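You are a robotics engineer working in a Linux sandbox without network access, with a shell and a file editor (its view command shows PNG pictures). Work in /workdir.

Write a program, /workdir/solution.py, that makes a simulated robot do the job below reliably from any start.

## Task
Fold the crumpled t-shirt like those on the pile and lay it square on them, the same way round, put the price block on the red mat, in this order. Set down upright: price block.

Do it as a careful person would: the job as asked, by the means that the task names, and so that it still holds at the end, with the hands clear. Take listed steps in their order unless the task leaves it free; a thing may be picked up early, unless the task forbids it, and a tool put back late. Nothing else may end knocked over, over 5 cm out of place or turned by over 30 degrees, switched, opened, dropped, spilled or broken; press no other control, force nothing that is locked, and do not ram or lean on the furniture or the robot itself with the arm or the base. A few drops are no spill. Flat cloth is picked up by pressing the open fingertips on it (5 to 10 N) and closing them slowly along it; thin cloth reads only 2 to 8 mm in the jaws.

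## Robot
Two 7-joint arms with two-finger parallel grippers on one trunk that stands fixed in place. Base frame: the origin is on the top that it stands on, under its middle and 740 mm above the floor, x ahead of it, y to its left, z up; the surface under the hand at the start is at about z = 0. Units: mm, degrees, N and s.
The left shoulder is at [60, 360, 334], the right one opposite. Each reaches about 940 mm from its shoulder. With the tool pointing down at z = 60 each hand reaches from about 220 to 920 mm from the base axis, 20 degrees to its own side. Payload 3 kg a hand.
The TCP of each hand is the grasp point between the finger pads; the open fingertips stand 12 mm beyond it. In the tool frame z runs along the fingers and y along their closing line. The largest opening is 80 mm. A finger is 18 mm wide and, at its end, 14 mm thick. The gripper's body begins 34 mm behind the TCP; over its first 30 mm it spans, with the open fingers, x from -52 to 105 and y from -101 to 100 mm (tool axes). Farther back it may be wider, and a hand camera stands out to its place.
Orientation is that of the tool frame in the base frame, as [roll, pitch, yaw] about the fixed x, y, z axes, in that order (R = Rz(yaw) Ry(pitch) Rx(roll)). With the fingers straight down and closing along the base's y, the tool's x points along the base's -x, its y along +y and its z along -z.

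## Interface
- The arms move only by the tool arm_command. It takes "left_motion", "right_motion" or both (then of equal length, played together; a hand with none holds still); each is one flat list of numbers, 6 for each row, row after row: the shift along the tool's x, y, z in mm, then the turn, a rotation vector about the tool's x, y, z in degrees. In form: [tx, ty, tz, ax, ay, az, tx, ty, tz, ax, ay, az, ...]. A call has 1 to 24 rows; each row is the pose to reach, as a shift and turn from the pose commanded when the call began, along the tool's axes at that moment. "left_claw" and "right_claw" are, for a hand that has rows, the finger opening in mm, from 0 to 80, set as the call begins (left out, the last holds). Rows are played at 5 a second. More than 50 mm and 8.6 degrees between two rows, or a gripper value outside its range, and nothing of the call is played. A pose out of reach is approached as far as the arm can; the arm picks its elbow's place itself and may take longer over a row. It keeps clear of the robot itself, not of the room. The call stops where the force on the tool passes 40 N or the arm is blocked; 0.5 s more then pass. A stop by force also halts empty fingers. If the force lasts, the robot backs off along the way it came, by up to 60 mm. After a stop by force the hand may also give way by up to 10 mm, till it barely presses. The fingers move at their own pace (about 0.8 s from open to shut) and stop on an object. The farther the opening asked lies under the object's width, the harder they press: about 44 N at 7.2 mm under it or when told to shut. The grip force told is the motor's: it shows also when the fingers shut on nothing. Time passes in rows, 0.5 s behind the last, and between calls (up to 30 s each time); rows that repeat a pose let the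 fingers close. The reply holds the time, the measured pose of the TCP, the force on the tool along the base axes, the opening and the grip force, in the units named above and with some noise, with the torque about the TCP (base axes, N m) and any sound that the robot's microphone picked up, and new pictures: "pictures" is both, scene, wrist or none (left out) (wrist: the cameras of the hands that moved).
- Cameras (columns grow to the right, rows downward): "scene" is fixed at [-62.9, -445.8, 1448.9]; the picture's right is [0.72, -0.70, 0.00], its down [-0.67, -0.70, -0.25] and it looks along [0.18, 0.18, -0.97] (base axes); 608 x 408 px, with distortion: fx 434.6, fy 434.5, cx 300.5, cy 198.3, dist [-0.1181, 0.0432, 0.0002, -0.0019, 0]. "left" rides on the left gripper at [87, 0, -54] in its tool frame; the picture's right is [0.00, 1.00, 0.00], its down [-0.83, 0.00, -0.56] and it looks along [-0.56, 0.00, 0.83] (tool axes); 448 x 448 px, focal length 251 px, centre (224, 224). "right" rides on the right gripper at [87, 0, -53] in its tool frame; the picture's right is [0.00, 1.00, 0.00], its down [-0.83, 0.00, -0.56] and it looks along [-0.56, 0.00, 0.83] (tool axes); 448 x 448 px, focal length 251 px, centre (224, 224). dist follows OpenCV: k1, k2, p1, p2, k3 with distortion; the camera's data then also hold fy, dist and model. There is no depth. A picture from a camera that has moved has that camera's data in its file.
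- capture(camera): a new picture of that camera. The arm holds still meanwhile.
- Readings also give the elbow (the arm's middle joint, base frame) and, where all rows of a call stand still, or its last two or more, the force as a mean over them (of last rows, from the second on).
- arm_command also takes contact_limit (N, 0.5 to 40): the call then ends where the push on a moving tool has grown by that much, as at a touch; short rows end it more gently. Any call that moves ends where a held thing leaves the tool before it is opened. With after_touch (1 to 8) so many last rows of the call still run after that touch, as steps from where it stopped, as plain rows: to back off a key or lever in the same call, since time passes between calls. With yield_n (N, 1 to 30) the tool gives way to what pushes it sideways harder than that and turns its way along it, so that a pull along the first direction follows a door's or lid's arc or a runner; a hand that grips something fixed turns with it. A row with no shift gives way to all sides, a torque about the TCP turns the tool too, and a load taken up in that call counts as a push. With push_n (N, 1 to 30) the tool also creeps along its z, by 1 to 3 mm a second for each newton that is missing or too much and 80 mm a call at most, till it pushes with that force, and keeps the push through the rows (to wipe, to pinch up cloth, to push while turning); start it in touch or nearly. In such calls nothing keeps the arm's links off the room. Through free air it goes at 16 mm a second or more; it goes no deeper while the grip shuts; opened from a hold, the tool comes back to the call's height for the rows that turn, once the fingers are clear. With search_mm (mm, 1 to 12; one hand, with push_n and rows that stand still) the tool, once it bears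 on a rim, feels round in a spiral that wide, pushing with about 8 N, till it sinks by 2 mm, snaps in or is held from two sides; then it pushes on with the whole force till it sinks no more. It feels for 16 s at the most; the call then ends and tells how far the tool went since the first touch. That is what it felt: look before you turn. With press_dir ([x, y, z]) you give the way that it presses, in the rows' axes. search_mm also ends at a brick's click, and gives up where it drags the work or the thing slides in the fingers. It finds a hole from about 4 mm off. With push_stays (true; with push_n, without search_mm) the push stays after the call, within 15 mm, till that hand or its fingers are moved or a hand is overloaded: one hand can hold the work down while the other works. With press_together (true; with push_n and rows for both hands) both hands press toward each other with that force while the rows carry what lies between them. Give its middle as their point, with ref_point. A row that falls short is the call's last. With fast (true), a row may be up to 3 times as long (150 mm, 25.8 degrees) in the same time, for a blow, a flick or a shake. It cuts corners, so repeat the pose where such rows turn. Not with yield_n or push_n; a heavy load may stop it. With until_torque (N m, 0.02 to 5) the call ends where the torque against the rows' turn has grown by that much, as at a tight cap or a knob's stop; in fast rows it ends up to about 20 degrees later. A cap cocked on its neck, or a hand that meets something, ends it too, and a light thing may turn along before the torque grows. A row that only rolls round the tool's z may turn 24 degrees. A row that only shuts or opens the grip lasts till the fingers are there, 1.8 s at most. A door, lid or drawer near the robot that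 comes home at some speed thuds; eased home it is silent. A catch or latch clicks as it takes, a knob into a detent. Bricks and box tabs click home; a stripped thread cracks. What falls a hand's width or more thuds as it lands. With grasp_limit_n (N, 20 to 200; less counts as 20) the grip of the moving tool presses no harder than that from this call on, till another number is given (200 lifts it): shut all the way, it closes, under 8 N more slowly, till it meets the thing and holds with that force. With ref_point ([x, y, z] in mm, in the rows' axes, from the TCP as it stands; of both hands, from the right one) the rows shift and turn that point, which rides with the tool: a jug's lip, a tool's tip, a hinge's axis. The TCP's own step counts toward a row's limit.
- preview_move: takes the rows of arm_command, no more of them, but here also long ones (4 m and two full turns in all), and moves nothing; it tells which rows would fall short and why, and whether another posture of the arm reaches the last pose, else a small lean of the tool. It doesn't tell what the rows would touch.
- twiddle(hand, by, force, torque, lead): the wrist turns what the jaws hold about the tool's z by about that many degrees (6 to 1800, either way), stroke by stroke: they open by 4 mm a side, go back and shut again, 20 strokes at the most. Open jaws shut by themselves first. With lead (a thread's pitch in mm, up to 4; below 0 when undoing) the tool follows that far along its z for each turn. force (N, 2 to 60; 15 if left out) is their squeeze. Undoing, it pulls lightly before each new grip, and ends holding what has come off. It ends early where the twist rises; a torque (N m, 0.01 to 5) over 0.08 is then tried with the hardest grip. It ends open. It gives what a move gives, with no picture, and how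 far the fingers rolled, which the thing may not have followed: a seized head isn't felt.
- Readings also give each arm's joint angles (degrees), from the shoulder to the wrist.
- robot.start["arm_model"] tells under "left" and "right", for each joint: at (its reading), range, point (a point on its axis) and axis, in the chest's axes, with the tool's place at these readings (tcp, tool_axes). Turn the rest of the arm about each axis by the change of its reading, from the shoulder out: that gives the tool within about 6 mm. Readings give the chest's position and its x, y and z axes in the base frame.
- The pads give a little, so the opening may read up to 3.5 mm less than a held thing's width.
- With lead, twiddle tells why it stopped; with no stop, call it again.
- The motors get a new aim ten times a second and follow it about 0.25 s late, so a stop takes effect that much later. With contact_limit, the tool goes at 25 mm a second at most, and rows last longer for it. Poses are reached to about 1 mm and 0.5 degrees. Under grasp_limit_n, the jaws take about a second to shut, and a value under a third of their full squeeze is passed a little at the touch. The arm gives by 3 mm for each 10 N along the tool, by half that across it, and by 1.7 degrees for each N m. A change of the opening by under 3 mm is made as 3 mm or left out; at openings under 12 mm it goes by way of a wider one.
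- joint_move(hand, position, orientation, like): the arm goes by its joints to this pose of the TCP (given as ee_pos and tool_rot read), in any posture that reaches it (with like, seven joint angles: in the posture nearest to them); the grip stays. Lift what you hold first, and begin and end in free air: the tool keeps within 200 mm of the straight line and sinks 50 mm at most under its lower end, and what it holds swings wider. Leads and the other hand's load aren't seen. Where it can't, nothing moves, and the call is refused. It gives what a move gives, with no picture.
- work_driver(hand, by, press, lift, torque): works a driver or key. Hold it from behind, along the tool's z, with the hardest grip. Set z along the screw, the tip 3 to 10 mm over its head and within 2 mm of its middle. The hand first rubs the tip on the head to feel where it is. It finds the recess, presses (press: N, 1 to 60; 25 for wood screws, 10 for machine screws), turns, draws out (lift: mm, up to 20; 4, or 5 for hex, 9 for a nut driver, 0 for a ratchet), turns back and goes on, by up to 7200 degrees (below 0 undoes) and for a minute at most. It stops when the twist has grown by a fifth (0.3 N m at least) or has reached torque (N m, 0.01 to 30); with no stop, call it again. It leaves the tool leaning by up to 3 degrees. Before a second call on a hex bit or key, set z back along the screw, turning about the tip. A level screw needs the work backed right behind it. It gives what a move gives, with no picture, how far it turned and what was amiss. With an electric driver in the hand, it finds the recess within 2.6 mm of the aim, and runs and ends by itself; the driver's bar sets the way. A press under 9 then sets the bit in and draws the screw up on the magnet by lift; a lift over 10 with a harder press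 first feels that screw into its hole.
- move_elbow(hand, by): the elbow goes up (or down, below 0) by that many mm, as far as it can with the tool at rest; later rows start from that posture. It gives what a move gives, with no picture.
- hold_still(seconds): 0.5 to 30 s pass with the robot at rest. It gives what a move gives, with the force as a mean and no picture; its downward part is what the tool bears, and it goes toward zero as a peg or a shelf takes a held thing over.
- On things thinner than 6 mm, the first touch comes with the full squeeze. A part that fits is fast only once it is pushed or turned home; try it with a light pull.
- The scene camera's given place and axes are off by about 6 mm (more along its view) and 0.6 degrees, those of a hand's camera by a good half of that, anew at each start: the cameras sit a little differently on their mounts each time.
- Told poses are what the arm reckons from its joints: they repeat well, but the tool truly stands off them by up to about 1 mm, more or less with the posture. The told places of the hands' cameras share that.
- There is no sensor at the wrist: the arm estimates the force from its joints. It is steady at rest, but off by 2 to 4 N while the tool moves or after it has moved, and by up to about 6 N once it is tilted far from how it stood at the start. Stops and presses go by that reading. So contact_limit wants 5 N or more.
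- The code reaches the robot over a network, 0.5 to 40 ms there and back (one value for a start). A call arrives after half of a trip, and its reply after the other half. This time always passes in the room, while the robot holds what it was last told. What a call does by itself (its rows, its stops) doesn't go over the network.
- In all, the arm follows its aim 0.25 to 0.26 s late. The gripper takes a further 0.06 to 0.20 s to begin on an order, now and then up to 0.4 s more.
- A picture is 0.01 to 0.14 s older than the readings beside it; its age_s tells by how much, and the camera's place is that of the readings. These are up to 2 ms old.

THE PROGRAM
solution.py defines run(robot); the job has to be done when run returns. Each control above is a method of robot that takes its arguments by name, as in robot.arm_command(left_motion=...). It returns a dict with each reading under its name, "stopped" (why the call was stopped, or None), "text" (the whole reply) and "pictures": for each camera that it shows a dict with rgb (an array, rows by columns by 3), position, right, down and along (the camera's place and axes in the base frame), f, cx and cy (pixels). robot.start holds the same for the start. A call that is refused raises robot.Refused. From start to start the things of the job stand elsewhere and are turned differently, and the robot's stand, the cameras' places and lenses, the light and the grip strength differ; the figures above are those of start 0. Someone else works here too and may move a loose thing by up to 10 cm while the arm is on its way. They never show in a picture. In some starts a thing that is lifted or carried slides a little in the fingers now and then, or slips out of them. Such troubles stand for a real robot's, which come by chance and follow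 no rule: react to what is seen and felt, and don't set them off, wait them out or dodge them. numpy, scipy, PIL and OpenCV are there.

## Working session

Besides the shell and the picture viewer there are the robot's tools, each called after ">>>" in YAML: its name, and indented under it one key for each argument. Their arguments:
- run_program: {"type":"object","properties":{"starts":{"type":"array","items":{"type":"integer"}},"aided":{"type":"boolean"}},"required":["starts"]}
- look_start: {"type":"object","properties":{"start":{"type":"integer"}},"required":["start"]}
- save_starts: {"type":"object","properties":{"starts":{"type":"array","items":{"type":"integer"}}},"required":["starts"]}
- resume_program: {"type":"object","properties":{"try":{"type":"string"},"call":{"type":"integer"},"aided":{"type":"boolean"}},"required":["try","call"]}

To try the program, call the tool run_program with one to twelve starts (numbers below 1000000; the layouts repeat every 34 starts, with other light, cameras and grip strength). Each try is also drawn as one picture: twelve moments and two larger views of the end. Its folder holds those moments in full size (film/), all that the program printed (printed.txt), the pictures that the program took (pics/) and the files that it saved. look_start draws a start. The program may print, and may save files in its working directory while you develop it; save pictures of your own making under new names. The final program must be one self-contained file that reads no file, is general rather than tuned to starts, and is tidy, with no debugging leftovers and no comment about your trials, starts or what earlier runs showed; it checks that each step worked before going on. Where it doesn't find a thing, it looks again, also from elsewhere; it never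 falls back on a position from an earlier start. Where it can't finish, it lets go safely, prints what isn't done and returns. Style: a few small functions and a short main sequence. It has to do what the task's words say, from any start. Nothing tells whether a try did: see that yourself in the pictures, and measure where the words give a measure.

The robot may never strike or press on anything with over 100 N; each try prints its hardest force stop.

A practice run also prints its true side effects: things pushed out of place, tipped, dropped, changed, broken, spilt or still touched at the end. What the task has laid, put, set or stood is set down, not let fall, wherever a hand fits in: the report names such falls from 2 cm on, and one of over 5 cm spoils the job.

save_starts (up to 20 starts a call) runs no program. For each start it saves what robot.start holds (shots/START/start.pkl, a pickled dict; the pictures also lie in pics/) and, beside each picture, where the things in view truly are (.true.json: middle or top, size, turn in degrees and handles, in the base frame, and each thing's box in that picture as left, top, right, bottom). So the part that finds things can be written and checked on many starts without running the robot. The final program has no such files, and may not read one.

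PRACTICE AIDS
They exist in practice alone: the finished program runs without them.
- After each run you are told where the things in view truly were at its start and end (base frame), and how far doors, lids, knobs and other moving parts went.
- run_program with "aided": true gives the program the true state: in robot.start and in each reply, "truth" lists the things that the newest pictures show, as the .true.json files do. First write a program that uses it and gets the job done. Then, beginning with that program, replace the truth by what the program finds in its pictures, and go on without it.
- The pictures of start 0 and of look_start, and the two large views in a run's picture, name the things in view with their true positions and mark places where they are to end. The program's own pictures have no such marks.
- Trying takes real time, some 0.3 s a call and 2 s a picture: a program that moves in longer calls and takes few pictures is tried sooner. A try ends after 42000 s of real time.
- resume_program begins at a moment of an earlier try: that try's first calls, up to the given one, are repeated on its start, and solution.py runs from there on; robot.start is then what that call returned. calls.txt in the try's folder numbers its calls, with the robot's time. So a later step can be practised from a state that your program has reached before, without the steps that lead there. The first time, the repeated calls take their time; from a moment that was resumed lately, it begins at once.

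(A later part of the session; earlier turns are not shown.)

```bash
cd /workdir; cat dev/c_steps.py
```

```text
# ---------------------------------------------------------------- looking round

def nearer(place):
    return 'left' if place[1] > 0 else 'right'


def look(arms, centre, apart=150, z=400):
    """A picture from each hand of the table round `centre`."""
    arms.travel(leaned({h: np.r_[centre + [0, apart * SIDE[h]], z, -90 * SIDE[h], 0, 8 * SIDE[h]] for h in HANDS}))
    return arms.shots()


def overhead(arms, centre, z=290, sides=(-40, 40)):
    """Pictures from side by side, straight above `centre`, by the nearer hand."""
    hand = nearer(centre)
    out = heading(way(heading(centre - SHOULDER[hand])) + way(heading(centre - POLE)))
    pictures = []
    for side in sides:
        xy = Frame(centre, out).at(34, side)
        arms.travel(leaned({hand: np.r_[xy, z, wrist_turn(hand, xy, out), -16 * way(out)]}))
        pictures += arms.shots([hand])
    return pictures


def survey(arms, attempt=0):
    """A coarse plan of all the table. Each further attempt sees it from other places."""
    ahead = (0, 70, -70)[attempt % 3]
    arms.travel({hand: rest(hand) + [ahead, 0, 0, 0, 0, 0] for hand in HANDS})
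    return Plan(arms.shots() + look(arms, np.array([330 + ahead, 0]), 230, 450), (300, 0), (400, 920), cell=4, z=20)


class Folded(Frame):
    """A folded shirt: a frame at its middle that faces its collar, its length, width and the height of its top."""

    def __init__(self, plan, mask, top):
        frame, *size = box(plan.xy[mask])
        marks = plan.xy[mask & plan.printed()]
        if len(marks) * plan.cell ** 2 < 500:
            raise Failed('no print shows on the folded shirt')
        quarter = round(wrap(heading(frame.origin - marks.mean(axis=0)) - frame.angle) / 90)
        super().__init__(frame.origin, wrap(frame.angle + 90 * quarter))
        self.length, self.width = self.size = np.roll(size, quarter)
        self.top, self.plan, self.points, self.rim = top, plan, plan.xy[mask], self.origin + RIM * self.size @ self.axes

    def gap(self, points):
        """How far the points are from the shirt; below zero within it."""
        beyond = abs(self.of(points)) - self.size / 2
        return norm(np.maximum(beyond, 0), axis=-1) + np.minimum(beyond.max(axis=-1), 0)


def measure_folded(arms, centre, beside=None):
    """Measure the folded shirt near `centre`, from right above it. `beside` is a pile that is no part of it."""
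    def found(plan):
        return plan.nearest(plan.cloth() & (beside.gap(plan.xy) > 10 if beside else True), centre, 15000)

    for _ in range(3):
        pictures = overhead(arms, centre, 330)
        plan = Plan(pictures, centre, 230, z=40)
        top = np.median(plan.heights(110)[found(plan)])
        plan = Plan(pictures, centre, 230, z=top - 8)
        shirt = Folded(plan, found(plan), top)
        if norm(shirt.origin - centre) < 45:
            break
        centre = shirt.origin
    log('folded', show(shirt))
    return shirt


def measure_packet(arms, site):
    """Measure the folded shirt, which has to lie whole on the table."""
    packet = measure_folded(arms, site.shirt, site.pile)
    site.shirt = packet.origin
    if abs(packet.size - site.pile.size).max() > 60:
        raise Failed('the shirt has not kept its shape')
    return packet


class Site:
    """The pile, the middle of the heap, the table's front edge, the floor to open the shirt out on and the bench to fold it at."""

    def __init__(self, arms):
        for attempt in range(3):
            plan = survey(arms, attempt)
            blobs = plan.blobs(plan.cloth(), 15000)
            if len(blobs) > 1:
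                break
        else:
            raise Failed('the pile and the shirt are not both in sight')
        blobs.sort(key=lambda blob: -(blob & plan.printed()).sum() * (blob.sum() / np.prod(box(plan.xy[blob])[1:])) ** 4)
        self.front = front_edge(plan.pictures[2:])
        ROOM['behind'] = min(ROOM['behind'], self.front - TABLE[0] + 15)
        self.heap = plan.xy[max(blobs[1:], key=np.sum)].mean(axis=0)
        self.pile = measure_folded(arms, plan.xy[blobs[0]].mean(axis=0))
        self.blocks = [plan.xy[blob].mean(axis=0) for blob in self.sighted(plan, WOOD, BLOCK)[:1]]
        self.floor, self.bench = choose_places(self.pile, self.front)
        self.draped = False     # whether the flat shirt lies partly over the pile
        self.shirt = None       # the shirt's middle, once it is folded
        log('site', self.front, self.heap.round(), show(self.bench), np.round(self.blocks).tolist(), {h: m.round(1).tolist() for h, m in arms.mounts.items()})

    def clash(self, frames, size, clear_of_pile=False):
        """How far cloth of this size, at these frames, would run into something or off the table."""
        rims = np.array([frame.origin + RIM * size @ frame.axes for frame in frames])
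        gaps = [norm(rims - centre, axis=2) - radius for centre, radius in FEET + [(place, 40) for place in self.blocks]]
        gaps += [self.pile.gap(rims) - 10] * clear_of_pile
        over_edge = max(rims[..., 0].max() - min(self.front + 20, AHEAD - 15), self.front - TABLE[0] - rims[..., 0].min(),
                        abs(rims[..., 1]).max() - TABLE[1])
        return max(0, 12 - np.min(gaps)) + max(0, over_edge)

    def sighted(self, plan, colour, size):
        """The patches on the table that may be a thing of this colour and size, those nearest to the pile first."""
        gap, area = self.pile.gap(plan.xy), size[0] * size[1]
        blobs = plan.blobs(plan.colour(*colour) & (gap > 12) & (plan.xy[..., 0] < self.front + 10), area / 4)
        return sorted((blob for blob in blobs if blob.sum() * plan.cell ** 2 < 4 * area), key=lambda blob: gap[blob].mean())


def outline(arms, site):
    """The points of the table that the shirt covers."""
    middle = site.bench.at(200)
    plan = Plan(look(arms, middle), middle, 380)
    on_bench = (abs(site.bench.of(plan.xy) - [FLAT[0] / 2, 0]) < FLAT / 2).all(axis=2)
    return plan.xy[plan.nearest(plan.cloth() & ((site.pile.gap(plan.xy) > 25) | on_bench & site.draped), middle, 15000)]


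# ---------------------------------------------------------------- handling cloth

def point(xy, z, closing, tilt=0):
    return np.r_[xy, z, closing, tilt]


def pressing(pose, width):
    """The pose at the height where the fingertips, `width` apart, press on cloth that lies on the table."""
    corners = rotation(pose).apply(list(product((-9, 9), (-width / 2, width / 2), [TIP])))
    return np.r_[pose[:2], 1.8 - corners[:, 2].min(), pose[3:]]


def pinch(arms, station, width, inward=np.zeros(2), thick=CLOTH):
    """Press the open fingertips on the cloth and close them toward `inward`. A hand that has caught less than `thick` bites deeper."""
    hands = list(station)
    for more in (0, 7, 14):
        low = {hand: pressing(pose, width + more) + np.r_[inward * more / 2, 0, 0, 0, 0] for hand, pose in station.items()}
        arms.move([raised(low, by) for by in (50, 38, 27, 16, 6, 4, 3, 2, 1, 0)], 30, claw=width + more)
        excess = {hand: np.clip(arms.reading[hand + '_contact_force'][2] - 4, -4, 8) for hand in low}
        arms.play([{hand: pose + [0, 0, excess[hand] / 4, 0, 0, 0] for hand, pose in arms.poses(low).items()}])
        low = arms.poses(low)
        for eased_by in (0, 3, 6):
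            shut = {hand: pose + np.r_[inward * (width + more) / 2, eased_by, 0, 0, 0] for hand, pose in low.items()}
            if arms.play(divided([arms.poses(low), shut], 12) + [shut] * 2, claw=0):
                break
        station = {hand: pose for hand, pose in station.items() if arms.opening(hand) < thick}
        if more == 14 or not station:
            break
        log('REBITE', list(station))
        arms.play([raised(arms.poses(station), by) for by in (4, 4, 4, 25)], claw=30)
    check_hold(arms, hands)


def check_hold(arms, hands):
    if not all(map(arms.holds, hands)):
        raise Failed('it is not in the jaws')


def release(arms, hands, slack, wipe=()):
    """Loosen the jaws by `slack`, draw them along the stations `wipe` so that the cloth slides out, and back them out."""
    way_out = [arms.poses(hands), *wipe]
    clear = {hand: backed(pose, 40) for hand, pose in way_out[-1].items()}
    arms.play(way_out[:1] * 3 + divided(way_out + [clear], 15), claw=[slack + 2 * arms.opening(hand) for hand in way_out[0]])
    arms.play([clear] * 2 + divided([clear, over(clear, 70)], 35), claw=80)


def lead(arms, pile, tracks, width, step, slack, wipe=0, thick=CLOTH, steady=1):
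    """Pinch the cloth at the tracks' first points, take it along them and let go before their last `wipe` points."""
    stations = arms.start_on(ways_along(tracks, pile, steady=steady))
    held = len(stations) - wipe
    pinch(arms, stations[0], width, way(tracks[0][0][3]), thick)
    log('leans', [round(p[4:] @ way(tracks[0][0][3] - 90)) for station in stations for p in station.values()] if steady > 1 else '')
    arms.move(stations[1:held], step)
    check_hold(arms, stations[0])
    release(arms, stations[0], slack, stations[held:])


def press_along(arms, ways):
    """Press the open fingertips on the cloth and slide it along the table."""
    stations = arms.start_on(ways)
    arms.move([raised(stations[0], by) for by in (40, 28, 17, 8, 0)], 30, claw=80)
    arms.play(stations[:1] * 9, push_n=10)
    low = arms.poses(stations[0])
    arms.move([{h: np.r_[pose[:2], low[h][2], pose[3:]] for h, pose in station.items()} for station in stations[1:]], 25, push_n=10)
    arms.move([raised(arms.poses(low), 30), over(arms.poses(low), 80)], 30)


def turn_over(start, end, inward, heights):
    """A track that takes an edge from `start` over to `end`, by way of six heights."""
    return [point(start + (end - start) * part, z, inward) for part, z in zip((0.07, 0.25, 0.5, 0.75, 0.93, 1), heights)]


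def until(done, step, arms, site, points, *more):
    """Do a step on the shirt, look at it, and do the step again while its outline is not as it should be."""
    for _ in range(4):
        try:
            step(arms, site, points, *more)
        except Failed as failure:
            log('FAILED', step.__name__, failure)
            arms.let_go()
        points = outline(arms, site)
        if done(site, points, *more):
            return points
        log('NOT DONE', step.__name__)
    raise Failed('the step "%s" does not come out right' % step.__name__.replace('_', ' '))


# ---------------------------------------------------------------- spreading the shirt

def choose_places(pile, front):
    """The floor to open the shirt out on, and the bench to fold it at: a frame that stands at the hem's middle and faces the collar."""
    side = np.sign(pile.origin[1])
    if abs(pile.origin[1]) < 350:
        return Frame((400, side * ((side * pile.rim[:, 1]).min() - 190)), 0), Frame((90, -25 * side), 0)
    if front < 610:
        return Frame((min(345, front - 90), 0), 0), Frame((np.clip(front - 402, 58, 90), 0), 0)
    return Frame((345, 0), 180), Frame((min(front - 85, 595), -108), 180)


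def heap_lobes(arms, place):
    """The points that the heap covers and the tips of what sticks out of it, the large and flat ones first."""
    for _ in range(3):
        plan = Plan(overhead(arms, place), place, 230, z=10)
        heap = plan.nearest(plan.cloth(), place, 12000)
        place, last = plan.xy[heap].mean(axis=0), place
        if norm(place - last) < 45:
            break
    heights = plan.heights()
    lobes = sorted(plan.lobes(heap), key=lambda lobe: -lobe[0].sum() / (max(np.median(heights[lobe[0]]), 15) + 10))
    log('lobes', place.round(), [(tip.round().tolist(), int(part.sum() * 4), float(np.median(heights[part]))) for part, tip in lobes])
    return plan.xy[heap], lobes


def bring_heap(arms, site):
    """Slide the heap to the floor, its collar to the back of that frame. Returns the ways from its middle to the left and right cuff."""
    points, lobes = heap_lobes(arms, site.heap)
    if len(lobes) < 3:
        raise Failed('the collar and the cuffs do not all show')
    heap = points.mean(axis=0)
    collar, *cuffs = [tip for _, tip in sorted(lobes[:3], key=lambda lobe: -lobe[0].sum())]
    now = Frame(np.mean(cuffs, axis=0), heading(cuffs[0] - cuffs[1]) - 90)
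    now = Frame(now.origin, now.angle + 180 * (now.of(collar)[0] > 0))
    goal = Frame(site.floor.origin, now.angle + wrap(site.floor.angle - now.angle))
    track = [point(heap, 30, now.angle), point(heap, 36, now.angle), point(goal.at(*now.of(heap)), 36, goal.angle)]
    stations = arms.start_on(ways_along([track], site.pile))
    arms.move([raised(stations[0], by) for by in (40, 25, 12, 0)], 30, claw=80)
    arms.jaws(stations[0], 0)
    check_hold(arms, stations[0])
    arms.move(stations[1:])
    release(arms, stations[0], 80)
    site.heap = goal.at(*now.of(heap))
    return [goal.at(0, side * norm(cuffs[0] - cuffs[1]) / 2) - site.heap for side in (1, -1)]


def outermost(points, direction):
    """A place on the cloth near its farthest reach in this direction."""
    return points[np.argsort(-points @ direction)[:70]].mean(axis=0)


def open_out(arms, site, points, cuffs):
    """Hang the shirt by its cuffs, pull it wide and lay it down hem first."""
    floor = site.floor
    if np.ptp(floor.of(points)[:, 1]) < 330:
        points, lobes = heap_lobes(arms, points.mean(axis=0))
        middle = points.mean(axis=0)
        left, right = (min([tip for _, tip in lobes if norm(tip - middle - cuff) < 60] or [outermost(points, cuff)],
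                           key=lambda tip: norm(tip - middle - cuff)) for cuff in cuffs)
        log('cuffs', (left - middle - cuffs[0]).round(), (right - middle - cuffs[1]).round())
    else:
        left, right = (outermost(points, side * floor.axes[1]) for side in (1, -1))
    if norm(left - right) < 140:
        raise Failed('the cuffs do not both show')
    angle = floor.angle + wrap(heading(left - right) - 90 - floor.angle)
    hang = [(-80, 420, 200), (-125, 330, 235), (-110, 305, 235), (-70, 265, 235), (-5, 187, 235), (60, 110, 225), (65, 60, 190)]
    tracks = [[point(cuff + 4 * side * way(angle + 90), z, angle) for z in (20, 150)]
              + [point(np.minimum(floor.at(s, side * t), (site.front - 60, np.inf)), z, floor.angle) for s, z, t in hang]
              for cuff, side in ((left, 1), (right, -1))]
    stations = arms.start_on(ways_along(tracks, site.pile))

    def wider(station, by):
        return {hand: pose + [0, by * SIDE[hand], 0, 0, 0, 0] for hand, pose in station.items()}

    pinch(arms, stations[0], 60)
    arms.move(stations[1:4])
    arms.play([wider(stations[3], by) for by in range(3, 19, 3)], contact_limit=5)
    check_hold(arms, HANDS)
    gained = arms.pose('left')[1] - stations[3]['left'][1]
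    arms.move([wider(station, gained - 6) for station in stations[3:]])
    release(arms, HANDS, 54)


def hem_of(site, points, depth):
    """A frame in the middle of the hem of the shirt on the bench, even where that hangs over the table's edge, and the width."""
    hem, width, _ = hem_frame(points, site.bench.angle, depth)
< truncated lines 300-394 >
...n(hem.of(site.pile.origin)[1]) if site.draped else -1
    until(side_is_in, fold_side, arms, site, points, hem, side, side * half)
    aside = Frame(hem.at(15 * site.draped, side * np.clip(overlap(site, hem) + 35, 120, 165)), hem.angle)
    points = slide_shirt(arms, site, hem, aside, side)
    hem, width = hem_of(site, points, 170)
    return until(side_is_in, fold_side, arms, site, points, hem, -side, side * (width / 2 - 7 - 2 * half))


def draw_back(arms, site, points):
    """Slide the strip back between the pole and an arm's foot, till its collar end is on the table; fold in what stands out there."""
    points = slide_shirt(arms, site, hem_of(site, points, 220)[0], Frame((site.front + 15 - STRIP[0], GAP), 0))
    hem, half = hem_of(site, points, 170)[0], site.pile.width / 2 - 7
    for side in (1, -1):
        if not side_is_in(site, points, hem, side, side * half):
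            points = until(side_is_in, fold_side, arms, site, points, hem, side, side * half)
    return points


def fold_half(arms, site, points):
    """Fold the collar end over, so that the shoulders come to lie on the hem. A hem too near the robot is first drawn away from it."""
    hem = hem_frame(points, site.bench.angle, 300)[0]
    draw = max(0, min(215, site.front - 195) - hem.origin[0])
    st, inward, tracks = hem.of(points), hem.angle + 180, []
    left, right = (edge(st, 0, st[:, 0].max() - 56, side) for side in (1, -1))
    for half in max((left - right) / 2 - 15, 72) * np.array([1, -1]):
        t = (left + right) / 2 + half
        top = edge(st, 1, t, 1)
        flap = max(38, hem.at(top, t)[0] + 26 - site.front)
        grip, start, end = hem.at(top - flap, t), hem.at(top - flap + draw, t), hem.at(flap - 18 + draw, 1.04 * half)
        log('strip', show(hem), st[:, 0].max().round(), round(top), round(flap), round(t), 'w', round(left - right))
        lifted = [point(grip, 24, inward)] + [point(xy, 40, inward) for xy in (grip, start) if draw]
        tracks.append([point(grip - 25 * way(inward), 21, inward, 3), *lifted, *turn_over(start, end, inward, (92, 135, 133, 103, 68, 34)),
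                       point(end + (flap - 6) * way(inward), 42, inward, 22)])
    lead(arms, site.pile, tracks, 50, 35, slack=12, wipe=1, steady=12)


def is_halved(site, points):
    return box(points)[1] < 1.3 * site.pile.length


def tuck_in(arms, site):
    """Push back a sleeve that peeps out at a side of the folded shirt."""
    packet = measure_packet(arms, site)
    st = packet.of(packet.points)
    for side in (1, -1):
        reaches = {s: edge(st, 0, s, side, 4) for s in range(-60, 49, 6)}
        s, flank = max(reaches, key=lambda s: side * reaches[s]), np.median(list(reaches.values()))
        log('peep', side, s, round(side * (reaches[s] - flank)))
        if side * (reaches[s] - flank) > 8:
            track = [point(packet.at(s, t + side * by), 28, packet.angle) for t, by in ((reaches[s], 22), (flank, -12), (flank, 20))]
            stations = arms.start_on(ways_along([track], site.pile, len(track), most=35))
            low = [raised({hand: pressing(pose, 10) for hand, pose in station.items()}, 8) for station in stations]
            arms.move([raised(low[0], 35), raised(low[0], 12), *low, raised(low[-1], 60)], 15, claw=10)
            arms.jaws(low[0], 80)


def fold_shirt(arms, site, points):
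    """Fold both sides of the flat shirt in and then fold it in half."""
    points = fold_sides(arms, site, points)
    if site.bench.at(STRIP[0])[0] > site.front + 45:
        points = draw_back(arms, site, points)
    site.shirt = until(is_halved, fold_half, arms, site, points).mean(axis=0)
    try:
        tuck_in(arms, site)
    except Failed:
        arms.let_go()


# ---------------------------------------------------------------- stacking

def sliding(site, packet, stage):
    """How much the folded shirt runs into on its clearest way along the table to `stage`, and its frames on that way."""
    options = []
    for aside in product((0, -130, 130), repeat=2):
        frames = route(packet, stage, (packet.origin + stage.origin) / 2 + aside)
        options.append((site.clash(frames[1:], packet.size, True) + 0.01 * norm(aside), frames))
    return min(options, key=first)


def staging(site, packet, far_side=False):
    """Where to lay the folded shirt, turned like the pile, for one straight pull onto it; and how ill that goes.

    The pull is best by a corner of the fold, and fair by a side. The open collar end must not lead.
    """
    pile, size, options = site.pile, packet.size, []
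    for pull in np.arange(-177.5, 180, 5):
        stage = Frame(pile.at(*-way(pull) * ((size / abs(way(pull))).min() + 105)), pile.angle)
        faults = site.clash(route(stage, pile)[:-1], size) + (0 if far_side else sliding(site, packet, stage)[0])
        cost = 3 * faults + np.interp(pull, (-180, -152, -120, -90, -70, 0, 70, 90, 120, 135, 152, 180), (20, 0, 25, 25, 45, 300, 45, 45, 45, 5, 0, 20))
        options.append((cost + cramp([pile.at(*rim_grip(packet, pull, 10))], 185), stage))
    log('stage', far_side, *[(round(c), show(f)) for c, f in [min(options, key=first)]])
    return min(options, key=first)


def crossing(site, packet):
    """How to tow the folded shirt over the pile to its far side: the frames at both ends, the bend between them and the leading side."""
    pile, size, options = site.pile, packet.size, []
    for *ahead, before, beyond, pull in product(range(270, 380, 15), range(220, 420, 20), (-60, 0, 60, 120), (350, 420), (270, 320), (139, -152)):
        start, bend, end = np.c_[ahead, pile.origin[1] + np.sign(pile.origin[1]) * np.array([-before, -90, beyond])]
        start, end = Frame(start, heading(bend - start) - pull), Frame(end, heading(end - bend) - pull)
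        turns = abs(wrap(start.angle - packet.angle)) + 2 * abs(wrap(end.angle - pile.angle)) + abs(wrap(end.angle - start.angle))
        faults = site.clash(route(start, end, bend, 14), size) + site.clash([start, end], size, True)
        options.append((3 * faults + 0.2 * turns, start, end, bend, pull))
    log('cross', *[(round(c), show(a), show(b), d.round(), p) for c, a, b, d, p in [min(options, key=first)]])
    return min(options, key=first)[1:]


def slide(arms, site, packet, stage):
    """Press the open fingertips on the leading part of the folded shirt and slide it along the table."""
    frames = sliding(site, packet, stage)[1]
    ahead = np.clip(packet.of(stage.origin) / 4, -45, 45)
    ways = [ways_along([[point(f.at(*ahead * share), max(packet.top + 4, 30), f.angle + closing) for f in frames]], site.pile, len(frames))
            for closing, share in ((0, (0.5, 1.2)), (90, (1, 0.5)))]
    press_along(arms, ways[0] + ways[1])


def slide_to(arms, site, packet, stage):
    """Slide the folded shirt until it lies at `stage`, and return it as it then lies."""
    for _ in range(3):
        if abs(wrap(packet.angle - stage.angle)) < 7 and norm(packet.origin - stage.origin) < 25:
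            break
        site.shirt = stage.origin
        slide(arms, site, packet, stage)
        packet = measure_packet(arms, site)
    return packet


def rim_grip(packet, pull, inside):
    """The place so far inside the folded shirt's rim by which a pull in this direction does not turn it."""
    drag = np.array([-2, 5 * np.sign(pull) - 3])       # where its drag acts, from its middle
    return drag + way(pull) * ((packet.size / 2 - inside - drag * np.sign(way(pull))) / abs(way(pull))).min()


def tow(arms, site, packet, goal, pull, bend=None):
    """Pinch the folded shirt's rim on the side `pull`, lift that and tow the shirt to `goal`, over the pile or onto it."""
    pile, by_side, out = site.pile, rim_grip(packet, pull, 32)[0] > -45, way(pull)
    grip = rim_grip(packet, pull, 44 if by_side else 32)
    width = min(norm(rim_grip(packet, pull, 0) - grip) + 18, 66)

    def at(frame, z, beyond=0, tilt=0):
        return point(frame.at(*grip + beyond * out), z, frame.angle + pull + 180, tilt)

    log('draw', round(wrap(pull)), grip.round(), round(width))
    track, top = [at(packet, 22, width / 2, 6), at(packet, 40), at(packet, pile.top + 70, 25)], pile.top
    _, *frames, goal = route(packet, goal, bend, round(norm(goal.origin - packet.origin) / 85) + 1)
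    for frame in frames:
        if pile.gap(frame.at(*grip)) > 30 and norm(frame.origin - goal.origin) < norm(pile.origin - goal.origin):
            top = 0
        track.append(at(frame, top + 78))
    goal = Frame(goal.at(*out * (9 if by_side else 0)), goal.angle)
    track += [at(goal, top + 62, -29), at(goal, top + 52, -6), at(goal, top + 35, 8), at(goal, top + 37, 28)]
    lead(arms, pile, [track], width, 30, slack=18, wipe=1, thick=5.5 if by_side else 3, steady=12)
    site.shirt = goal.origin


def landing(site, pull):
    """Where to aim on the pile: a little off an arm's foot that is near, and against the shirt's drift."""
    pile = site.pile
    shift = min(product(range(-8, 9, 2), repeat=2),
                key=lambda shift: site.clash([Frame(pile.at(*shift), pile.angle)], pile.size + 24) + 0.5 * norm(shift))
    log('landing', np.array(shift))
    return Frame(pile.at(*shift + 3 * (pull < 0) * way(pull + 90)), pile.angle)


def stack(arms, site):
    """Line the folded shirt up beside the pile and tow it up onto it, from the far side if the near one has no room."""
    pile, packet = site.pile, measure_packet(arms, site)
    (cost, stage), (far_cost, far_stage) = (staging(site, packet, far_side) for far_side in (False, True))
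    if cost > far_cost + 65 and abs(pile.origin[1]) > max(350, abs(packet.origin[1])):
        stage = far_stage
        start, end, bend, pull = crossing(site, packet)
        tow(arms, site, slide_to(arms, site, packet, start), end, pull, bend)
        packet = measure_packet(arms, site)
    packet = slide_to(arms, site, packet, stage)
    pull = wrap(heading(pile.origin - packet.origin) - pile.angle)
    tow(arms, site, packet, landing(site, pull), pull)


def lies_square(arms, site):
    """Whether the shirt, which is what stands higher than the pile did, lies square on it."""
    pile = site.pile
    whole = measure_folded(arms, pile.origin)
    if whole.top < pile.top + 10:
        raise Failed('the shirt is not on the pile')
    shirt = whole.plan.nearest(whole.plan.cloth() & (whole.plan.heights(110) > whole.top - 17), pile.origin, 15000)
    low, high = np.percentile(pile.of(whole.plan.xy[shirt]), [1, 99], axis=0)
    log('square', low.round(), high.round())
    return bool(abs(low + high).max() / 2 < 22 and (whole.size - pile.size).max() < 35)


# ---------------------------------------------------------------- the block

def find(arms, site, colour, size, place=None):
    """A frame along the thing of this colour and size, seen from right above. It is first looked for at `place`."""
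    for attempt in range(4):
        places = [place]
        if place is None or attempt:
            plan = survey(arms, attempt)
            places = [plan.xy[blob].mean(axis=0) for blob in site.sighted(plan, colour, size)[:2]]
        for place in places:
            for _ in range(3):
                plan = Plan(overhead(arms, place, 240, sides=[0]), place, 170, cell=1, z=size[2])
                found = [box(plan.xy[blob]) for blob in site.sighted(plan, colour, size)]
                log('  find', size, place.round(), [(show(f), round(a), round(b)) for f, a, b in found])
                if not found:
                    break
                frame, length, width = min(found, key=lambda one: norm(np.subtract(one[1:], size[:2])))
                if norm(frame.origin - place) < 25 and abs(np.subtract((length, width), size[:2])).max() < 14:
                    return frame
                place = frame.origin
    raise Failed('the %s is not in sight' % ('block' if size == BLOCK else 'mat'))


def body_gap(poses, pile):
    """How far the gripper's body stays from the pile with the folded shirt on it."""
    corners = np.array([(x, y, -34) for x in (-45, 0, 45) for y in (-101, -50, 0, 50, 101)] + [(105, y, -34) for y in (-25, 25)])
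    places = poses[:, None, :3] + corners @ rotation(poses).as_matrix().transpose(0, 2, 1)
    return np.hypot(np.maximum(pile.gap(places[..., :2]), 0), np.maximum(places[..., 2] - pile.top - 25, 0)).min()


def block_ways(site, block, mat):
    """Ways to take the block and set it on the mat, the easiest first. The hand leans alike all along, so it stays upright."""
    hand, options = nearer(mat.origin), []
    for quarter, lean, turn, shift in product(range(4), (0, 12, 22, 30, 38, 46), range(0, 360, 15), (-14, 0, 14)):
        take, put = (np.r_[xy, z, wrist_turn(hand, xy, yaw)] for xy, z, yaw in (
            (block.origin, 25, block.angle + 90 * quarter), (mat.at(shift), 25 + MAT[2], mat.angle + turn)))
        carry = np.vstack([take, np.linspace(take, put, 7) + [0, 0, 16, 0], put])
        poses = np.c_[carry, -lean * way(carry[:, 3]).T]
        cost = (3 * strain({hand: poses}) + 5 * max(0, 22 - body_gap(poses, site.pile)) + 0.015 * lean ** 2
                + 25 * (quarter % 2) + 0.4 * abs(shift) + 0.08 * abs(put[3] - take[3]) + 40 * abs(way(turn + 90 * quarter)[1]))
        options.append((cost, poses))
    return [(cost, [{hand: pose} for pose in (backed(poses[0], 80), *poses, backed(poses[-1], 60))])
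            for cost, poses in sorted(options, key=first)[:12:3]]


def move_block(arms, site):
    """Take the block, carry it just above the table, set it down on the mat and see that it stands there."""
    mat, block = find(arms, site, RED, MAT), find(arms, site, WOOD, BLOCK, *site.blocks)
    hover, take, *carry, put, away = arms.start_on(block_ways(site, block, mat))
    hand, = take
    arms.move([hover], claw=80)
    plan = Plan(arms.shots([hand]), block.origin, 70, cell=1, z=BLOCK[2] * 0.7)
    seen = plan.xy[plan.nearest(plan.colour(*WOOD), block.origin, 900)].mean(axis=0)
    log('hover', block.of(seen).round())
    if norm(seen - block.origin) > 16:
        raise Failed('the block has been moved')
    arms.move([take], 20, contact_limit=15)
    arms.jaws([hand], 0, grasp_limit_n=30)
    if arms.opening(hand) < BLOCK[1] - 8:
        raise Failed('the block is not in the jaws')
    arms.move(carry, 25)
    arms.play(divided([carry[-1], put], 4) + [put], contact_limit=20)
    arms.jaws([hand], 80)
    arms.move([away, over(put, 130)], 30)
    offset = mat.of(find(arms, site, WOOD, BLOCK, mat.origin).origin)
    log('on mat', offset.round())
    if abs(offset[0]) > 26 or abs(offset[1]) > 18:
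        raise Failed('the block does not stand on the mat')


def retried(arms, step, *args):
    """Do a step; where it fails, let go and begin it anew."""
    for last in (False, False, False, True):
        try:
            return step(arms, *args)
        except Failed as failure:
            log('FAILED', step.__name__, failure)
            if last:
                raise
            arms.let_go()
```

```bash
cd /workdir; sed -n 296,398p dev/c_steps.py
```

```text
def hem_of(site, points, depth):
    """A frame in the middle of the hem of the shirt on the bench, even where that hangs over the table's edge, and the width."""
    hem, width, _ = hem_frame(points, site.bench.angle, depth)
    hidden = max(FLAT[0] - hem.of(points)[:, 0].max(), 0) * (hem.origin[0] > site.front - 10)
    return Frame(hem.at(-hidden), hem.angle), width


def hem_shows(site, points, *_):
    _, width, fill = hem_frame(points, site.bench.angle, 80)
    log('hem', round(width), round(fill, 3))
    return width > 1.5 * site.pile.width and fill > 0.85


def overlap(site, hem):
    """How far, across it, the flat shirt with its hem at this frame reaches over the pile."""
    return FLAT[1] / 2 - abs(hem.of(site.pile.rim)[:, 1]).min()


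def lay_flat(arms, site, points):
    """Hang the shirt by its hem and lay it down collar first, its hem at the bench's origin."""
    bench, (hem, width, _) = site.bench, hem_frame(points, site.bench.angle, 80)
    lay = [(460, 430), (435, 402), (330, 330), (210, 210), (150, 150), (90, 90), (45, 48), (25, 27)]
    tracks = []
    for t in (width / 2 - 18, 18 - width / 2):
        grip = edge(hem.of(points), 1, t, -1) + 27
        if site.pile.gap(hem.at(grip, t)) < 15:
            raise Failed('the hem lies on the pile')
        step_up = np.interp(site.pile.gap(bench.at(60, t)), (30, 70), (site.pile.top + 9, 0))
        tracks.append([point(hem.at(grip + s, t), z, hem.angle) for s, z in ((-20, 20), (10, 120), (60, 250), (160, 460))]
                      + [point(np.minimum(bench.at(s, t), (AHEAD - 100, np.inf)), z + step_up * (s < 250), bench.angle) for s, z in lay])
    stations = arms.start_on(ways_along(tracks, site.pile))
    pinch(arms, stations[0], 40, way(hem.angle))
    arms.move(stations[1:5])
    arms.move(stations[4:])
    check_hold(arms, HANDS)
    release(arms, HANDS, 30)
    site.draped = overlap(site, bench) > 0


def lies_flat(site, points):
    hem, width, fill = hem_frame(points, site.bench.angle, 170)
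    log('flat', show(hem), round(width), round(fill, 3), hem.of(points)[:, 0].max().round())
    laid_out = hem.of(points)[:, 0].max() > (310 if points[:, 0].max() > site.front else 0.93 * FLAT[0])
    return width > 1.6 * site.pile.width and fill > (0.91 if site.draped else 0.95) and laid_out


def spread_shirt(arms, site):
    """Get from the heap to the shirt lying flat, face down, on the bench. Returns its outline."""
    cuffs = retried(arms, bring_heap, site)
    points = until(hem_shows, open_out, arms, site, np.array([site.heap]), cuffs)
    return until(lies_flat, lay_flat, arms, site, points)


# ---------------------------------------------------------------- folding

def flap_grips(site, points, hem, side, line):
    """Where the hem and the sleeve on one side still reach out beyond the line t = `line`, as (s, t) of the edge."""
    st = hem.of(points[points[:, 0] < site.front])
    sleeve = max(range(260, max(int(st[:, 0].max()) - 30, 262), 6), key=lambda s: side * edge(st, 0, s, side, 14) - 0.6 * abs(s - 325))
    bottom = min(range(42, 100, 4), key=lambda s: max(0, 104 - hem.at(s)[0]) + max(0, hem.at(s, line + 75 * side)[0] + 30 - site.front)
                 + max(0, 205 - min(norm(hem.at(s, line + 70 * side) - foot) for foot in SHOULDER.values())))
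    return [(s, edge(st, 0, s, side)) for s in (bottom, sleeve) if side * (edge(st, 0, s, side) - line) > 32]


def fold_side(arms, site, points, hem, side, line):
    """Fold one side of the shirt in, about the line t = `line` of the hem's frame."""
    inward, tracks = hem.angle - 90 * side, []
    for s, t in flap_grips(site, points, hem, side, line):
        grip = t - 24 * side
        flap = abs(grip - line)
        laid = flap - 12 if s < FLAT[0] / 2 else min(flap - 38, 0.67 * flap)
        start, end = hem.at(s, grip), hem.at(s, line - side * np.clip(laid, 12, 105))
        log('  grip', s, round(grip), round(line), round(laid))
        heights = np.linspace(20, 28, 6) + min(flap, 130) * np.array([0.38, 0.65, 0.75, 0.65, 0.38, 0])
        tracks.append([point(hem.at(s, grip + 18 * side), 21, inward)] + turn_over(start, end, inward, heights))
    lead(arms, site.pile, tracks, 36, 30, slack=24)


def side_is_in(*args):
    return not flap_grips(*args)


def slide_shirt(arms, site, hem, goal, side=0):
    """Slide the shirt by both hands, pressed on one side of it or on its middle, till its hem is at `goal`. Returns its outline."""
    frames = route(hem, goal, count=4)
    spots = np.percentile([s for s in range(60, 375, 5) if 190 < hem.at(s)[0] < min(site.front - 35, AHEAD - 125)], [0, 100])
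    log('aside', show(goal), spots)
    closings = [0] if site.draped else [0, 90]
    press_along(arms, [way for closing in closings for way in ways_along(
        [[point(f.at(s, (25 if closing else 50) * side), 22, f.angle + closing) for f in frames] for s in spots], site.pile, len(frames))])
    site.bench, site.draped = goal, False
    return outline(arms, site)


def fold_sides(arms, site, points):
    """Fold one side in, slide the shirt by it, which draws the other sleeve out straight and the shirt off the pile, and fold that side in."""
    hem, half = hem_of(site, points, 170)[0], site.pile.width / 2 - 7
    side = -np.sign(hem.of(site.pile.origin)[1]) if site.draped else -1
    until(side_is_in, fold_side, arms, site, points, hem, side, side * half)
    aside = Frame(hem.at(15 * site.draped, side * np.clip(overlap(site, hem) + 35, 120, 165)), hem.angle)
    points = slide_shirt(arms, site, hem, aside, side)
    hem, width = hem_of(site, points, 170)
```

```bash
cd /workdir; cat dev/a_geo.py
```

```text
"""Fold the crumpled t-shirt, lay it on the pile, and put the price block on the red mat.

A station holds a pose for one hand or both. A hand's pose is (x, y, z, yaw, lean x, lean y): yaw is the heading that its camera looks toward,
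the jaws close across it, and the fingers lean from straight down by so many degrees toward x and y.
"""
import re
from contextlib import suppress
from itertools import permutations, product

import cv2
import numpy as np
from numpy.linalg import norm
from scipy import ndimage
from scipy.optimize import least_squares
from scipy.spatial.transform import Rotation

HANDS = ('left', 'right')
SIDE = {'left': 1, 'right': -1}
SHOULDER = {hand: np.array([60.0, 360.0 * SIDE[hand]]) for hand in HANDS}
POLE = np.zeros(2)      # the camera pole on the robot's trunk
TIP = 12                # mm from the TCP to the fingertips
CLOTH = 1.2             # the least opening that shut jaws show with cloth in them
UPPER, FORE = 326.6, 392.8          # lengths of the upper arm and the forearm
KINKS = (14.6, 12.1)                # how far each of them is cranked, in degrees
# The joint angles to keep within; the second keeps the elbows from reaching far behind the robot.
JOINTS = np.array([(-150, 150), (-52, 90), (-1, 1), (60, 164), (-1, 1), (-20, 170), (-200, 110)]).T
# Balls that enclose a hand, in its tool frame, and the radii of these and of the balls on the wrist and forearm.
HAND = np.array([(0, -68, -67), (0, 68, -67), (82, 0, -60), (0, 0, -67), (0, 0, -135), (0, 0, -215)])
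RADII = np.array([40, 40, 35, 42, 52, 62, 62, 55, 58, 66, 80])
AHEAD = 675                         # no part of an arm goes farther ahead than this,
ROOM = {'behind': -255}             # nor farther back than this, unless the table itself does
GAP = -166                          # the middle of the gap between the pole and the right arm's foot
TABLE = (740, 1040)                 # the table's depth, and how far to the side it is used
PADS = np.array([0, 31.5, 104.9])           # the finger pads' place before a rightly mounted hand camera
FINGER_ROW = 284        # the hand's own fingers fill a wrist picture from this row on
# The feet of the pole and of the arms, as circles.
FEET = [((0, 0), 50)] + [((x, y * side), radius) for x, y, radius in ((60, 360, 73), (60, 435, 18), (-20, 360, 84)) for side in (1, -1)]
# Colours, as lowest hue, highest hue and least saturation.
YELLOW, PRINT, WOOD, RED = (36, 65, 0.42), (150, 215, 0.2), (14, 35, 0.22), (345, 372, 0.4)
BLOCK, MAT = (60, 30, 34), (110, 75, 3)     # length, width and height
FLAT = np.array([437, 322])                 # the flat shirt with its collar, without its sleeves
STRIP = np.array([425, 189])                # the shirt with both sides folded in
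RIM = np.array([p for p in product(np.linspace(-0.5, 0.5, 9), repeat=2) if max(map(abs, p)) == 0.5])


class Failed(Exception):
    """A step did not work."""


# ---------------------------------------------------------------- geometry

def first(option):
    return option[0]


def way(angle):
    return np.array([np.cos(np.radians(angle)), np.sin(np.radians(angle))])


def heading(vector):
    return np.degrees(np.arctan2(vector[1], vector[0]))


def wrap(angle):
    return (angle + 180) % 360 - 180


class Frame:
    """Axes on the table: s runs toward the heading `angle`, t to the left of it."""

    def __init__(self, origin, angle):
        self.origin, self.angle = np.array(origin, float), angle
        self.axes = np.array([way(angle), way(angle + 90)])

    def at(self, s, t=0.0):
        return self.origin + np.array([s, t]) @ self.axes

    def of(self, points):
        return (points - self.origin) @ self.axes.T


def route(start, goal, bend=None, count=8):
    """Frames from one frame to another, on a curve that leans toward the place `bend`."""
    bend = (start.origin + goal.origin) / 2 if bend is None else bend
    return [Frame((1 - k) ** 2 * start.origin + 2 * k * (1 - k) * bend + k ** 2 * goal.origin,
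                  start.angle + k * wrap(goal.angle - start.angle)) for k in np.linspace(0, 1, count)]


def cramp(places, least):
    """How much nearer than `least` these places for a hand are to the pole or an arm's foot."""
    return np.maximum(least - norm(np.array(places)[:, None] - [POLE, *SHOULDER.values()], axis=2), 0).sum()


def rotation(pose):
    upright = Rotation.from_euler('xz', pose[..., [3, 3]] * [0, 1] + 180, degrees=True)
    return Rotation.from_rotvec(pose[..., [5, 4, 4]] * [1, -1, 0], degrees=True) * upright


def raised(station, by):
    return {hand: pose + [0, 0, by, 0, 0, 0] for hand, pose in station.items()}


def backed(pose, by):
    """The pose drawn back along the fingers."""
    return pose - np.r_[rotation(pose).apply([0, 0, by]), 0, 0, 0]


def apart(a, b):
    """How far two poses are apart, counted in steps of 12 mm or 4 degrees."""
    return max(norm(a[:3] - b[:3]) / 12, np.degrees((rotation(a).inv() * rotation(b)).magnitude()) / 4)


def wrist_turn(hand, xy, yaw):
    """The yaw equal to `yaw` that lies nearest the middle of the wrist's range at xy."""
    middle = heading(xy - SHOULDER[hand]) - 45 * SIDE[hand]
    return middle + wrap(yaw - middle)


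def ring(point, centre, least, most=np.inf):
    """The nearest place to `point` that is between least and most from `centre`."""
    distance = norm(point - centre) + 1e-9
    return centre + (point - centre) * np.clip(distance, least, most) / distance


def skeleton(hand, poses):
    """For each pose, roughly: the joint angles with the elbow straight up, and the middles of the arm's balls."""
    tool, shoulder = rotation(poses).as_matrix(), np.r_[SHOULDER[hand], 334]
    balls = poses[:, None, :3] + HAND @ tool.transpose(0, 2, 1)
    top = poses[:, :3] - 207 * tool[:, :, 2] - shoulder
    turn = heading(top.T)
    pitch = heading([-tool[:, 2, 2], (tool[:, :2, 2].T * way(turn)).sum(axis=0)])
    wrist = np.array([norm(top[:, :2], axis=1), top[:, 2]]) - 88 * way(pitch)
    reach = np.clip(norm(wrist, axis=0), 100, 715)
    lift = heading(wrist) + np.degrees(np.arccos((UPPER ** 2 + reach ** 2 - FORE ** 2) / (2 * UPPER * reach)))
    bend = np.degrees(np.arccos((reach ** 2 - UPPER ** 2 - FORE ** 2) / (2 * UPPER * FORE))) + sum(KINKS) + reach - norm(wrist, axis=0)
    tilt, elbow = 90 - KINKS[0] - lift, UPPER * way(lift)
    arm = []
    for part, inward in ((0, 0), (0.05, 70), (0.3, 35), (0.6, 0), (1, 0)):
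        out, up = wrist + part * (elbow - wrist)
        arm.append(shoulder + np.r_[out * way(turn) + inward * way(turn - 90 * SIDE[hand]), [up]].T)
    joints = [-SIDE[hand] * turn, tilt, 0 * turn, bend, 0 * turn, 180 - pitch - tilt - bend, SIDE[hand] * (poses[:, 3] - turn)]
    return np.transpose(joints), np.hstack([balls, np.stack(arm, axis=1)])


def faults(poses, pile=None):
    """For rows of poses: how far, in mm, the arms would pass each of their limits or cut into each other or what is round them."""
    parts, bodies = [], []
    for hand, rows in poses.items():
        joints, balls = skeleton(hand, np.atleast_2d(rows))
        parts += [2.5 * abs(joints - np.clip(joints, *JOINTS)), 3 * (RADII + 15 - balls[..., 2]), 3 * (RADII + balls[..., 0] - AHEAD),
                  RADII - balls[..., 0] + ROOM['behind'], RADII + 35 - norm(balls[..., :2] - POLE, axis=-1)]
        parts += [np.minimum(RADII + (80 if owner == hand else 94) - norm(balls[..., :2] - foot, axis=-1), 430 - balls[..., 2])
                  for owner, foot in SHOULDER.items()]
        if pile:
            parts.append(3 * (RADII + 10 - norm(np.maximum([pile.gap(balls[..., :2]), balls[..., 2] - pile.top - 9], 0), axis=0)))
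        bodies.append(balls)
    if len(bodies) == 2:
        parts.append((RADII[:, None] + RADII + 35 - norm(bodies[0][:, :, None] - bodies[1][:, None], axis=-1)).max(axis=2))
    return np.maximum(np.hstack(parts), 0)


def strain(poses, pile=None):
    return norm(faults(poses, pile), axis=1).max()


def eased(stations, level=0, pile=None, steady=1):
    """The stations with the hands leaned as little and as evenly as frees them of strain.

    At the first `level` stations no lean along a closing line is added, so that both fingertips still reach the table.
    The more `steady`, the less the lean across that line changes; such a change twists the cloth in the jaws.
    """
    plain = np.array([list(station.values()) for station in stations])
    axes = np.stack([way(plain[..., 3] + quarter) for quarter in (0, 90)])
    axes[1, :, :level] = 0

    def posed(leans):
        added = np.einsum('...sha,axsh->...shx', leans, axes)
        return plain + np.concatenate([np.zeros(added.shape[:-1] + (4,)), added], axis=-1)

    def misfits(rows):
        leans = rows.reshape(len(rows), len(plain), -1, 2)
        poses = posed(leans).reshape(-1, *plain.shape[1:])
        parts = faults(dict(zip(stations[0], poses.transpose(1, 0, 2))), pile), leans * [0.5, 1.2], np.diff(leans, axis=1) * [steady, 1]
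        return np.hstack([part.reshape(len(rows), -1) for part in parts])

    size = 2 * plain[..., 0].size
    best = least_squares(lambda x: misfits(x[None])[0], np.zeros(size), lambda x: (misfits(x + np.eye(size)) - misfits(x[None])).T,
                         bounds=(-42, 42), x_scale=10, ftol=0.003, max_nfev=15).x
    return [dict(zip(stations[0], poses)) for poses in posed(best.reshape(len(plain), -1, 2))]


def leaned(station):
    return eased([station])[0]


def divided(stations, step):
    """Rows through the stations (each a pose for every hand), at most `step` mm and 8 degrees apart."""
    rows = []
    for a, b in zip(stations, stations[1:]):
        count = max(max(norm(b[h][:3] - a[h][:3]) / step, norm(b[h][3:] - a[h][3:]) / 7.5, 1) for h in b)
        count = int(np.ceil(count))
        rows += [{h: a[h] + (b[h] - a[h]) * i / count for h in b} for i in range(1, count + 1)]
    return rows


def swing(hand, start, goal):
    """Poses on the way that a hand takes round its shoulder when the arm goes by its joints."""
    ends = [pose[:2] - SHOULDER[hand] for pose in (start, goal)]
    poses = np.linspace(start, goal, 16)
    poses[:, :2] = SHOULDER[hand] + (np.linspace(*map(norm, ends), 16) * way(np.linspace(*map(heading, ends), 16))).T
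    return poses


def stops(hand, start, goal):
    """The poses that take a hand to the goal. An arc that is wide, or bulges toward a wall ahead, is cut into smaller ones."""
    arc = swing(hand, start, goal)
    fronts = (skeleton(hand, arc)[1][..., 0] + RADII).max(axis=1)
    bulge = fronts - max(fronts[0], fronts[-1], AHEAD - 50)
    if bulge.max() < 12 and norm(arc[8, :2] - (start[:2] + goal[:2]) / 2) < 180 or norm(start[:2] - goal[:2]) < 120:
        return [goal]
    middle = leaned({hand: arc[8] - [max(bulge[8], 0), 0, 0, 0, 0, 0]})[hand]
    return stops(hand, start, middle) + stops(hand, middle, goal)


def rest(hand):
    return np.array([330, 640 * SIDE[hand], 480, -90 * SIDE[hand], 0, 15 * SIDE[hand]], float)


def over(station, by=100):
    """The station raised, its hands drawn away from each other, from the pole and from the other arm's foot."""
    station = raised(station, by)
    middle, spread = np.mean([pose[:2] for pose in station.values()], axis=0), 100 * (len(station) - 1)
    for _, (hand, pose) in product(range(3), station.items()):
        pose[:2] = ring(ring(ring(pose[:2], middle, spread), SHOULDER[hand] * [1, -1], 300), POLE, 215)
    return leaned(station)


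# ---------------------------------------------------------------- the arms

class Arms:
    def __init__(self, robot):
        self.robot, self.reading, self.claws = robot, robot.start, {}
        self.mounts = {hand: mount_error(robot.start['pictures'][hand]) for hand in HANDS}

    def shots(self, hands=HANDS):
        """A picture from each of the hands, with its camera's place put right."""
        pictures = [self.robot.capture(camera=hand)['pictures'][hand] for hand in hands]
        return [{**p, 'position': p['position'] + self.mounts[hand] @ np.array([p['right'], p['down'], p['along']])}
                for hand, p in zip(hands, pictures)]

    def pose(self, hand):
        turn = Rotation.from_euler('xyz', self.reading[hand + '_tool_rot'], degrees=True)
        fingers = turn.apply([0, 0, 1])
        lean = way(heading(fingers)) * np.degrees(np.arccos(np.clip(-fingers[2], -1, 1)))
        upright = Rotation.from_rotvec([-lean[1], lean[0], 0], degrees=True) * turn
        place = np.array(self.reading[hand + '_ee_pos'], float)
        return np.r_[place, wrist_turn(hand, place[:2], heading(upright.apply([-1, 0, 0]))), lean]

    def poses(self, hands=HANDS):
        return {hand: self.pose(hand) for hand in hands}

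    def opening(self, hand):
        return self.reading[hand + '_opening']

    def holds(self, hand):
        return self.claws.get(hand + '_claw') == 0 and self.opening(hand) >= CLOTH

    def motions(self, rows):
        """The rows as arm_command takes them: shifts and turns along the tools' present axes."""
        result = {}
        for hand, now in self.poses(rows[0]).items():
            back = rotation(now).inv()
            shifts = back.apply([row[hand][:3] - now[:3] for row in rows])
            turns = np.array([(back * rotation(row[hand])).as_rotvec(degrees=True) for row in rows])
            for last, turn in zip(turns, turns[1:]):
                if norm(turn - last) > 180:
                    turn -= 360 * turn / norm(turn)
            result[hand + '_motion'] = np.hstack([shifts, turns]).ravel().tolist()
        return result

    def shortfall(self, stations):
        """How far the arms would fall short of the stations, in mm or in thirds of a degree."""
        some = [stations[i] for i in np.unique(np.linspace(0, len(stations) - 1, 24).round().astype(int))]
        text = self.robot.preview_move(**self.motions(some))['text']
        misses = [max(float(mm), 3 * float(turn), 1) for mm, turn in re.findall(r'short by ([\d.]+) mm and ([\d.]+)', text)]
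        return max(misses, default=np.inf) if 'short' in text else 0

    def play(self, rows, claw=None, **options):
        """Play the rows; tell whether the hands got to the last one."""
        claws = {} if claw is None else {
            hand + '_claw': float(min(width, 80)) for hand, width in zip(rows[0], np.broadcast_to(claw, len(rows[0])))}
        self.claws.update(claws)
        for start in range(0, len(rows), 24):
            part = rows[start:start + 24]
            self.reading = self.robot.arm_command(**self.motions(part), **claws, **options)
            if self.reading['stopped'] or any(apart(self.pose(h), pose) > 1 for h, pose in part[-1].items()):
                return False
        return True

    def move(self, stations, step=45, **options):
        if not self.play(divided([self.poses(stations[0])] + stations, step), **options):
            raise Failed('an arm did not get there: %s' % (self.reading['stopped'] or 'out of reach'))

    def travel(self, goal):
        """Take the hands to the goal one at a time, by their joints. One that has no goal, or is in the way, goes to rest."""
        goal = {hand: goal.get(hand, rest(hand)) for hand in HANDS}
        orders = [[(a, a_to), (b, b_to), (b, goal[b]), (a, goal[a])] for a, b in permutations(HANDS)
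                  for a_to, b_to in ((goal[a], goal[b]), (rest(a), goal[b]), (rest(a), rest(b)))]
        for order in sorted(orders, key=self.crowding):
            with suppress(self.robot.Refused):
                if all(self.reach(hand, pose) for hand, pose in order):
                    return
        raise Failed('there is no free way for the arms')

    def draw_in(self):
        """Bring a hand that is far out in toward its shoulder, so that it sweeps no wide arc."""
        for hand, pose in self.poses().items():
            if norm(pose[:2] - SHOULDER[hand]) > 480:
                with suppress(self.robot.Refused):
                    self.reach(hand, np.r_[ring(pose[:2], SHOULDER[hand], 0, 430), max(pose[2], 400), pose[3], 0, 0])

    def crowding(self, order):
        now, total = self.poses(), 0
        for hand, pose in order:
            if abs(pose - now[hand]).max() > 3:
                legs = [now[hand], *stops(hand, now[hand], pose)]
                arc = np.vstack([swing(hand, *leg) for leg in zip(legs, legs[1:])])
                total += 5 + strain({**{h: np.tile(p, (len(arc), 1)) for h, p in now.items()}, hand: arc})
            now[hand] = pose
        return total

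    def reach(self, hand, pose):
        """Go to the pose by the joints; tell whether the hand got there."""
        for stop in stops(hand, self.pose(hand), pose):
            if abs(stop - self.pose(hand)).max() > 3:
                self.reading = self.robot.joint_move(
                    hand=hand, position=stop[:3].tolist(), orientation=rotation(stop).as_euler('xyz', degrees=True).tolist(),
                    like=skeleton(hand, stop[None])[0][0].tolist())
                if 'force' in (self.reading['stopped'] or ''):
                    raise Failed('the %s arm has met something' % hand)
        return abs(pose - self.pose(hand)).max() < 8

    def jaws(self, hands, width, **options):
        self.play([self.poses(hands)], claw=width, **options)

    def let_go(self):
        """Lower what a hand still holds until it touches, open the jaws and lift the hands."""
        holding = list(filter(self.holds, HANDS))
        for z, options in ((140, {}), (20, {'contact_limit': 8})) if holding else ():
            now = self.poses(holding)
            low = leaned({hand: np.r_[pose[:2], min(pose[2], z), pose[3:]] for hand, pose in now.items()})
            self.play(divided([now, low], 30), **options)
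        low = {hand: pose for hand, pose in self.poses().items() if pose[2] < 200}
        if low:
            self.play([raised(low, 3)] * 4 + [raised(low, 35)], claw=[self.opening(hand) + 20 for hand in low])
            self.play(divided([self.poses(low), over(low)], 35), claw=80)
        self.jaws(HANDS, 80)

    def start_on(self, ways):
        """Hover over the start of the easiest of the ways that the arms can follow, and return its stations."""
        least, best = 8.5, None
        for _, stations in sorted(ways, key=first)[:6]:
            with suppress(Failed):
                self.travel(over(stations[0]))
                short = self.shortfall(stations + [over(stations[-1])])
                if short == 0:
                    return stations
                if short < least:
                    least, best = short, stations
        if best is None:
            raise Failed('the arms cannot reach there')
        self.travel(over(best[0]))
        return best


def ways_along(tracks, pile, level=1, steady=1, most=70):
    """The ways to share out tracks among the hands; each is a measure of its effort and a list of stations.

    A track is a list of (x, y, z, closing direction, lean toward it). At its first `level` points both fingertips touch down.
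    No way strains the arms more than `most`.
    """
    options = []
    for hands, flips in product(permutations(HANDS, len(tracks)), product((90, -90), repeat=len(tracks))):
        yaws = [wrist_turn(h, t[0][:2], t[0][3] + flip) - t[0][3] for h, t, flip in zip(hands, tracks, flips)]
        stations = eased([{h: np.r_[p[:3], p[3] + yaw, p[4] * way(p[3])] for h, p, yaw in zip(hands, points, yaws)}
                          for points in zip(*tracks)], level, pile, steady)
        rows = divided([over(stations[0])] + stations + [over(stations[-1])], 30)
        rows = {hand: np.array([row[hand] for row in rows]) for hand in hands}
        worst = strain(rows, pile)
        effort = worst + sum(norm(stations[0][h][4:]) + norm(rows[h][:, 4:], axis=1).max()
                             + 0.04 * norm(rows[h][0, :2] - SHOULDER[h]) for h in hands) / 2
        options.append((effort, worst, stations))
    log('  ways', [(list(o[2][0])[0][0], round(o[0]), round(o[1])) for o in sorted(options, key=first)[:3]], why(min(options, key=first)[2], pile))
    return [(effort, stations) for effort, worst, stations in options if worst < most]
```

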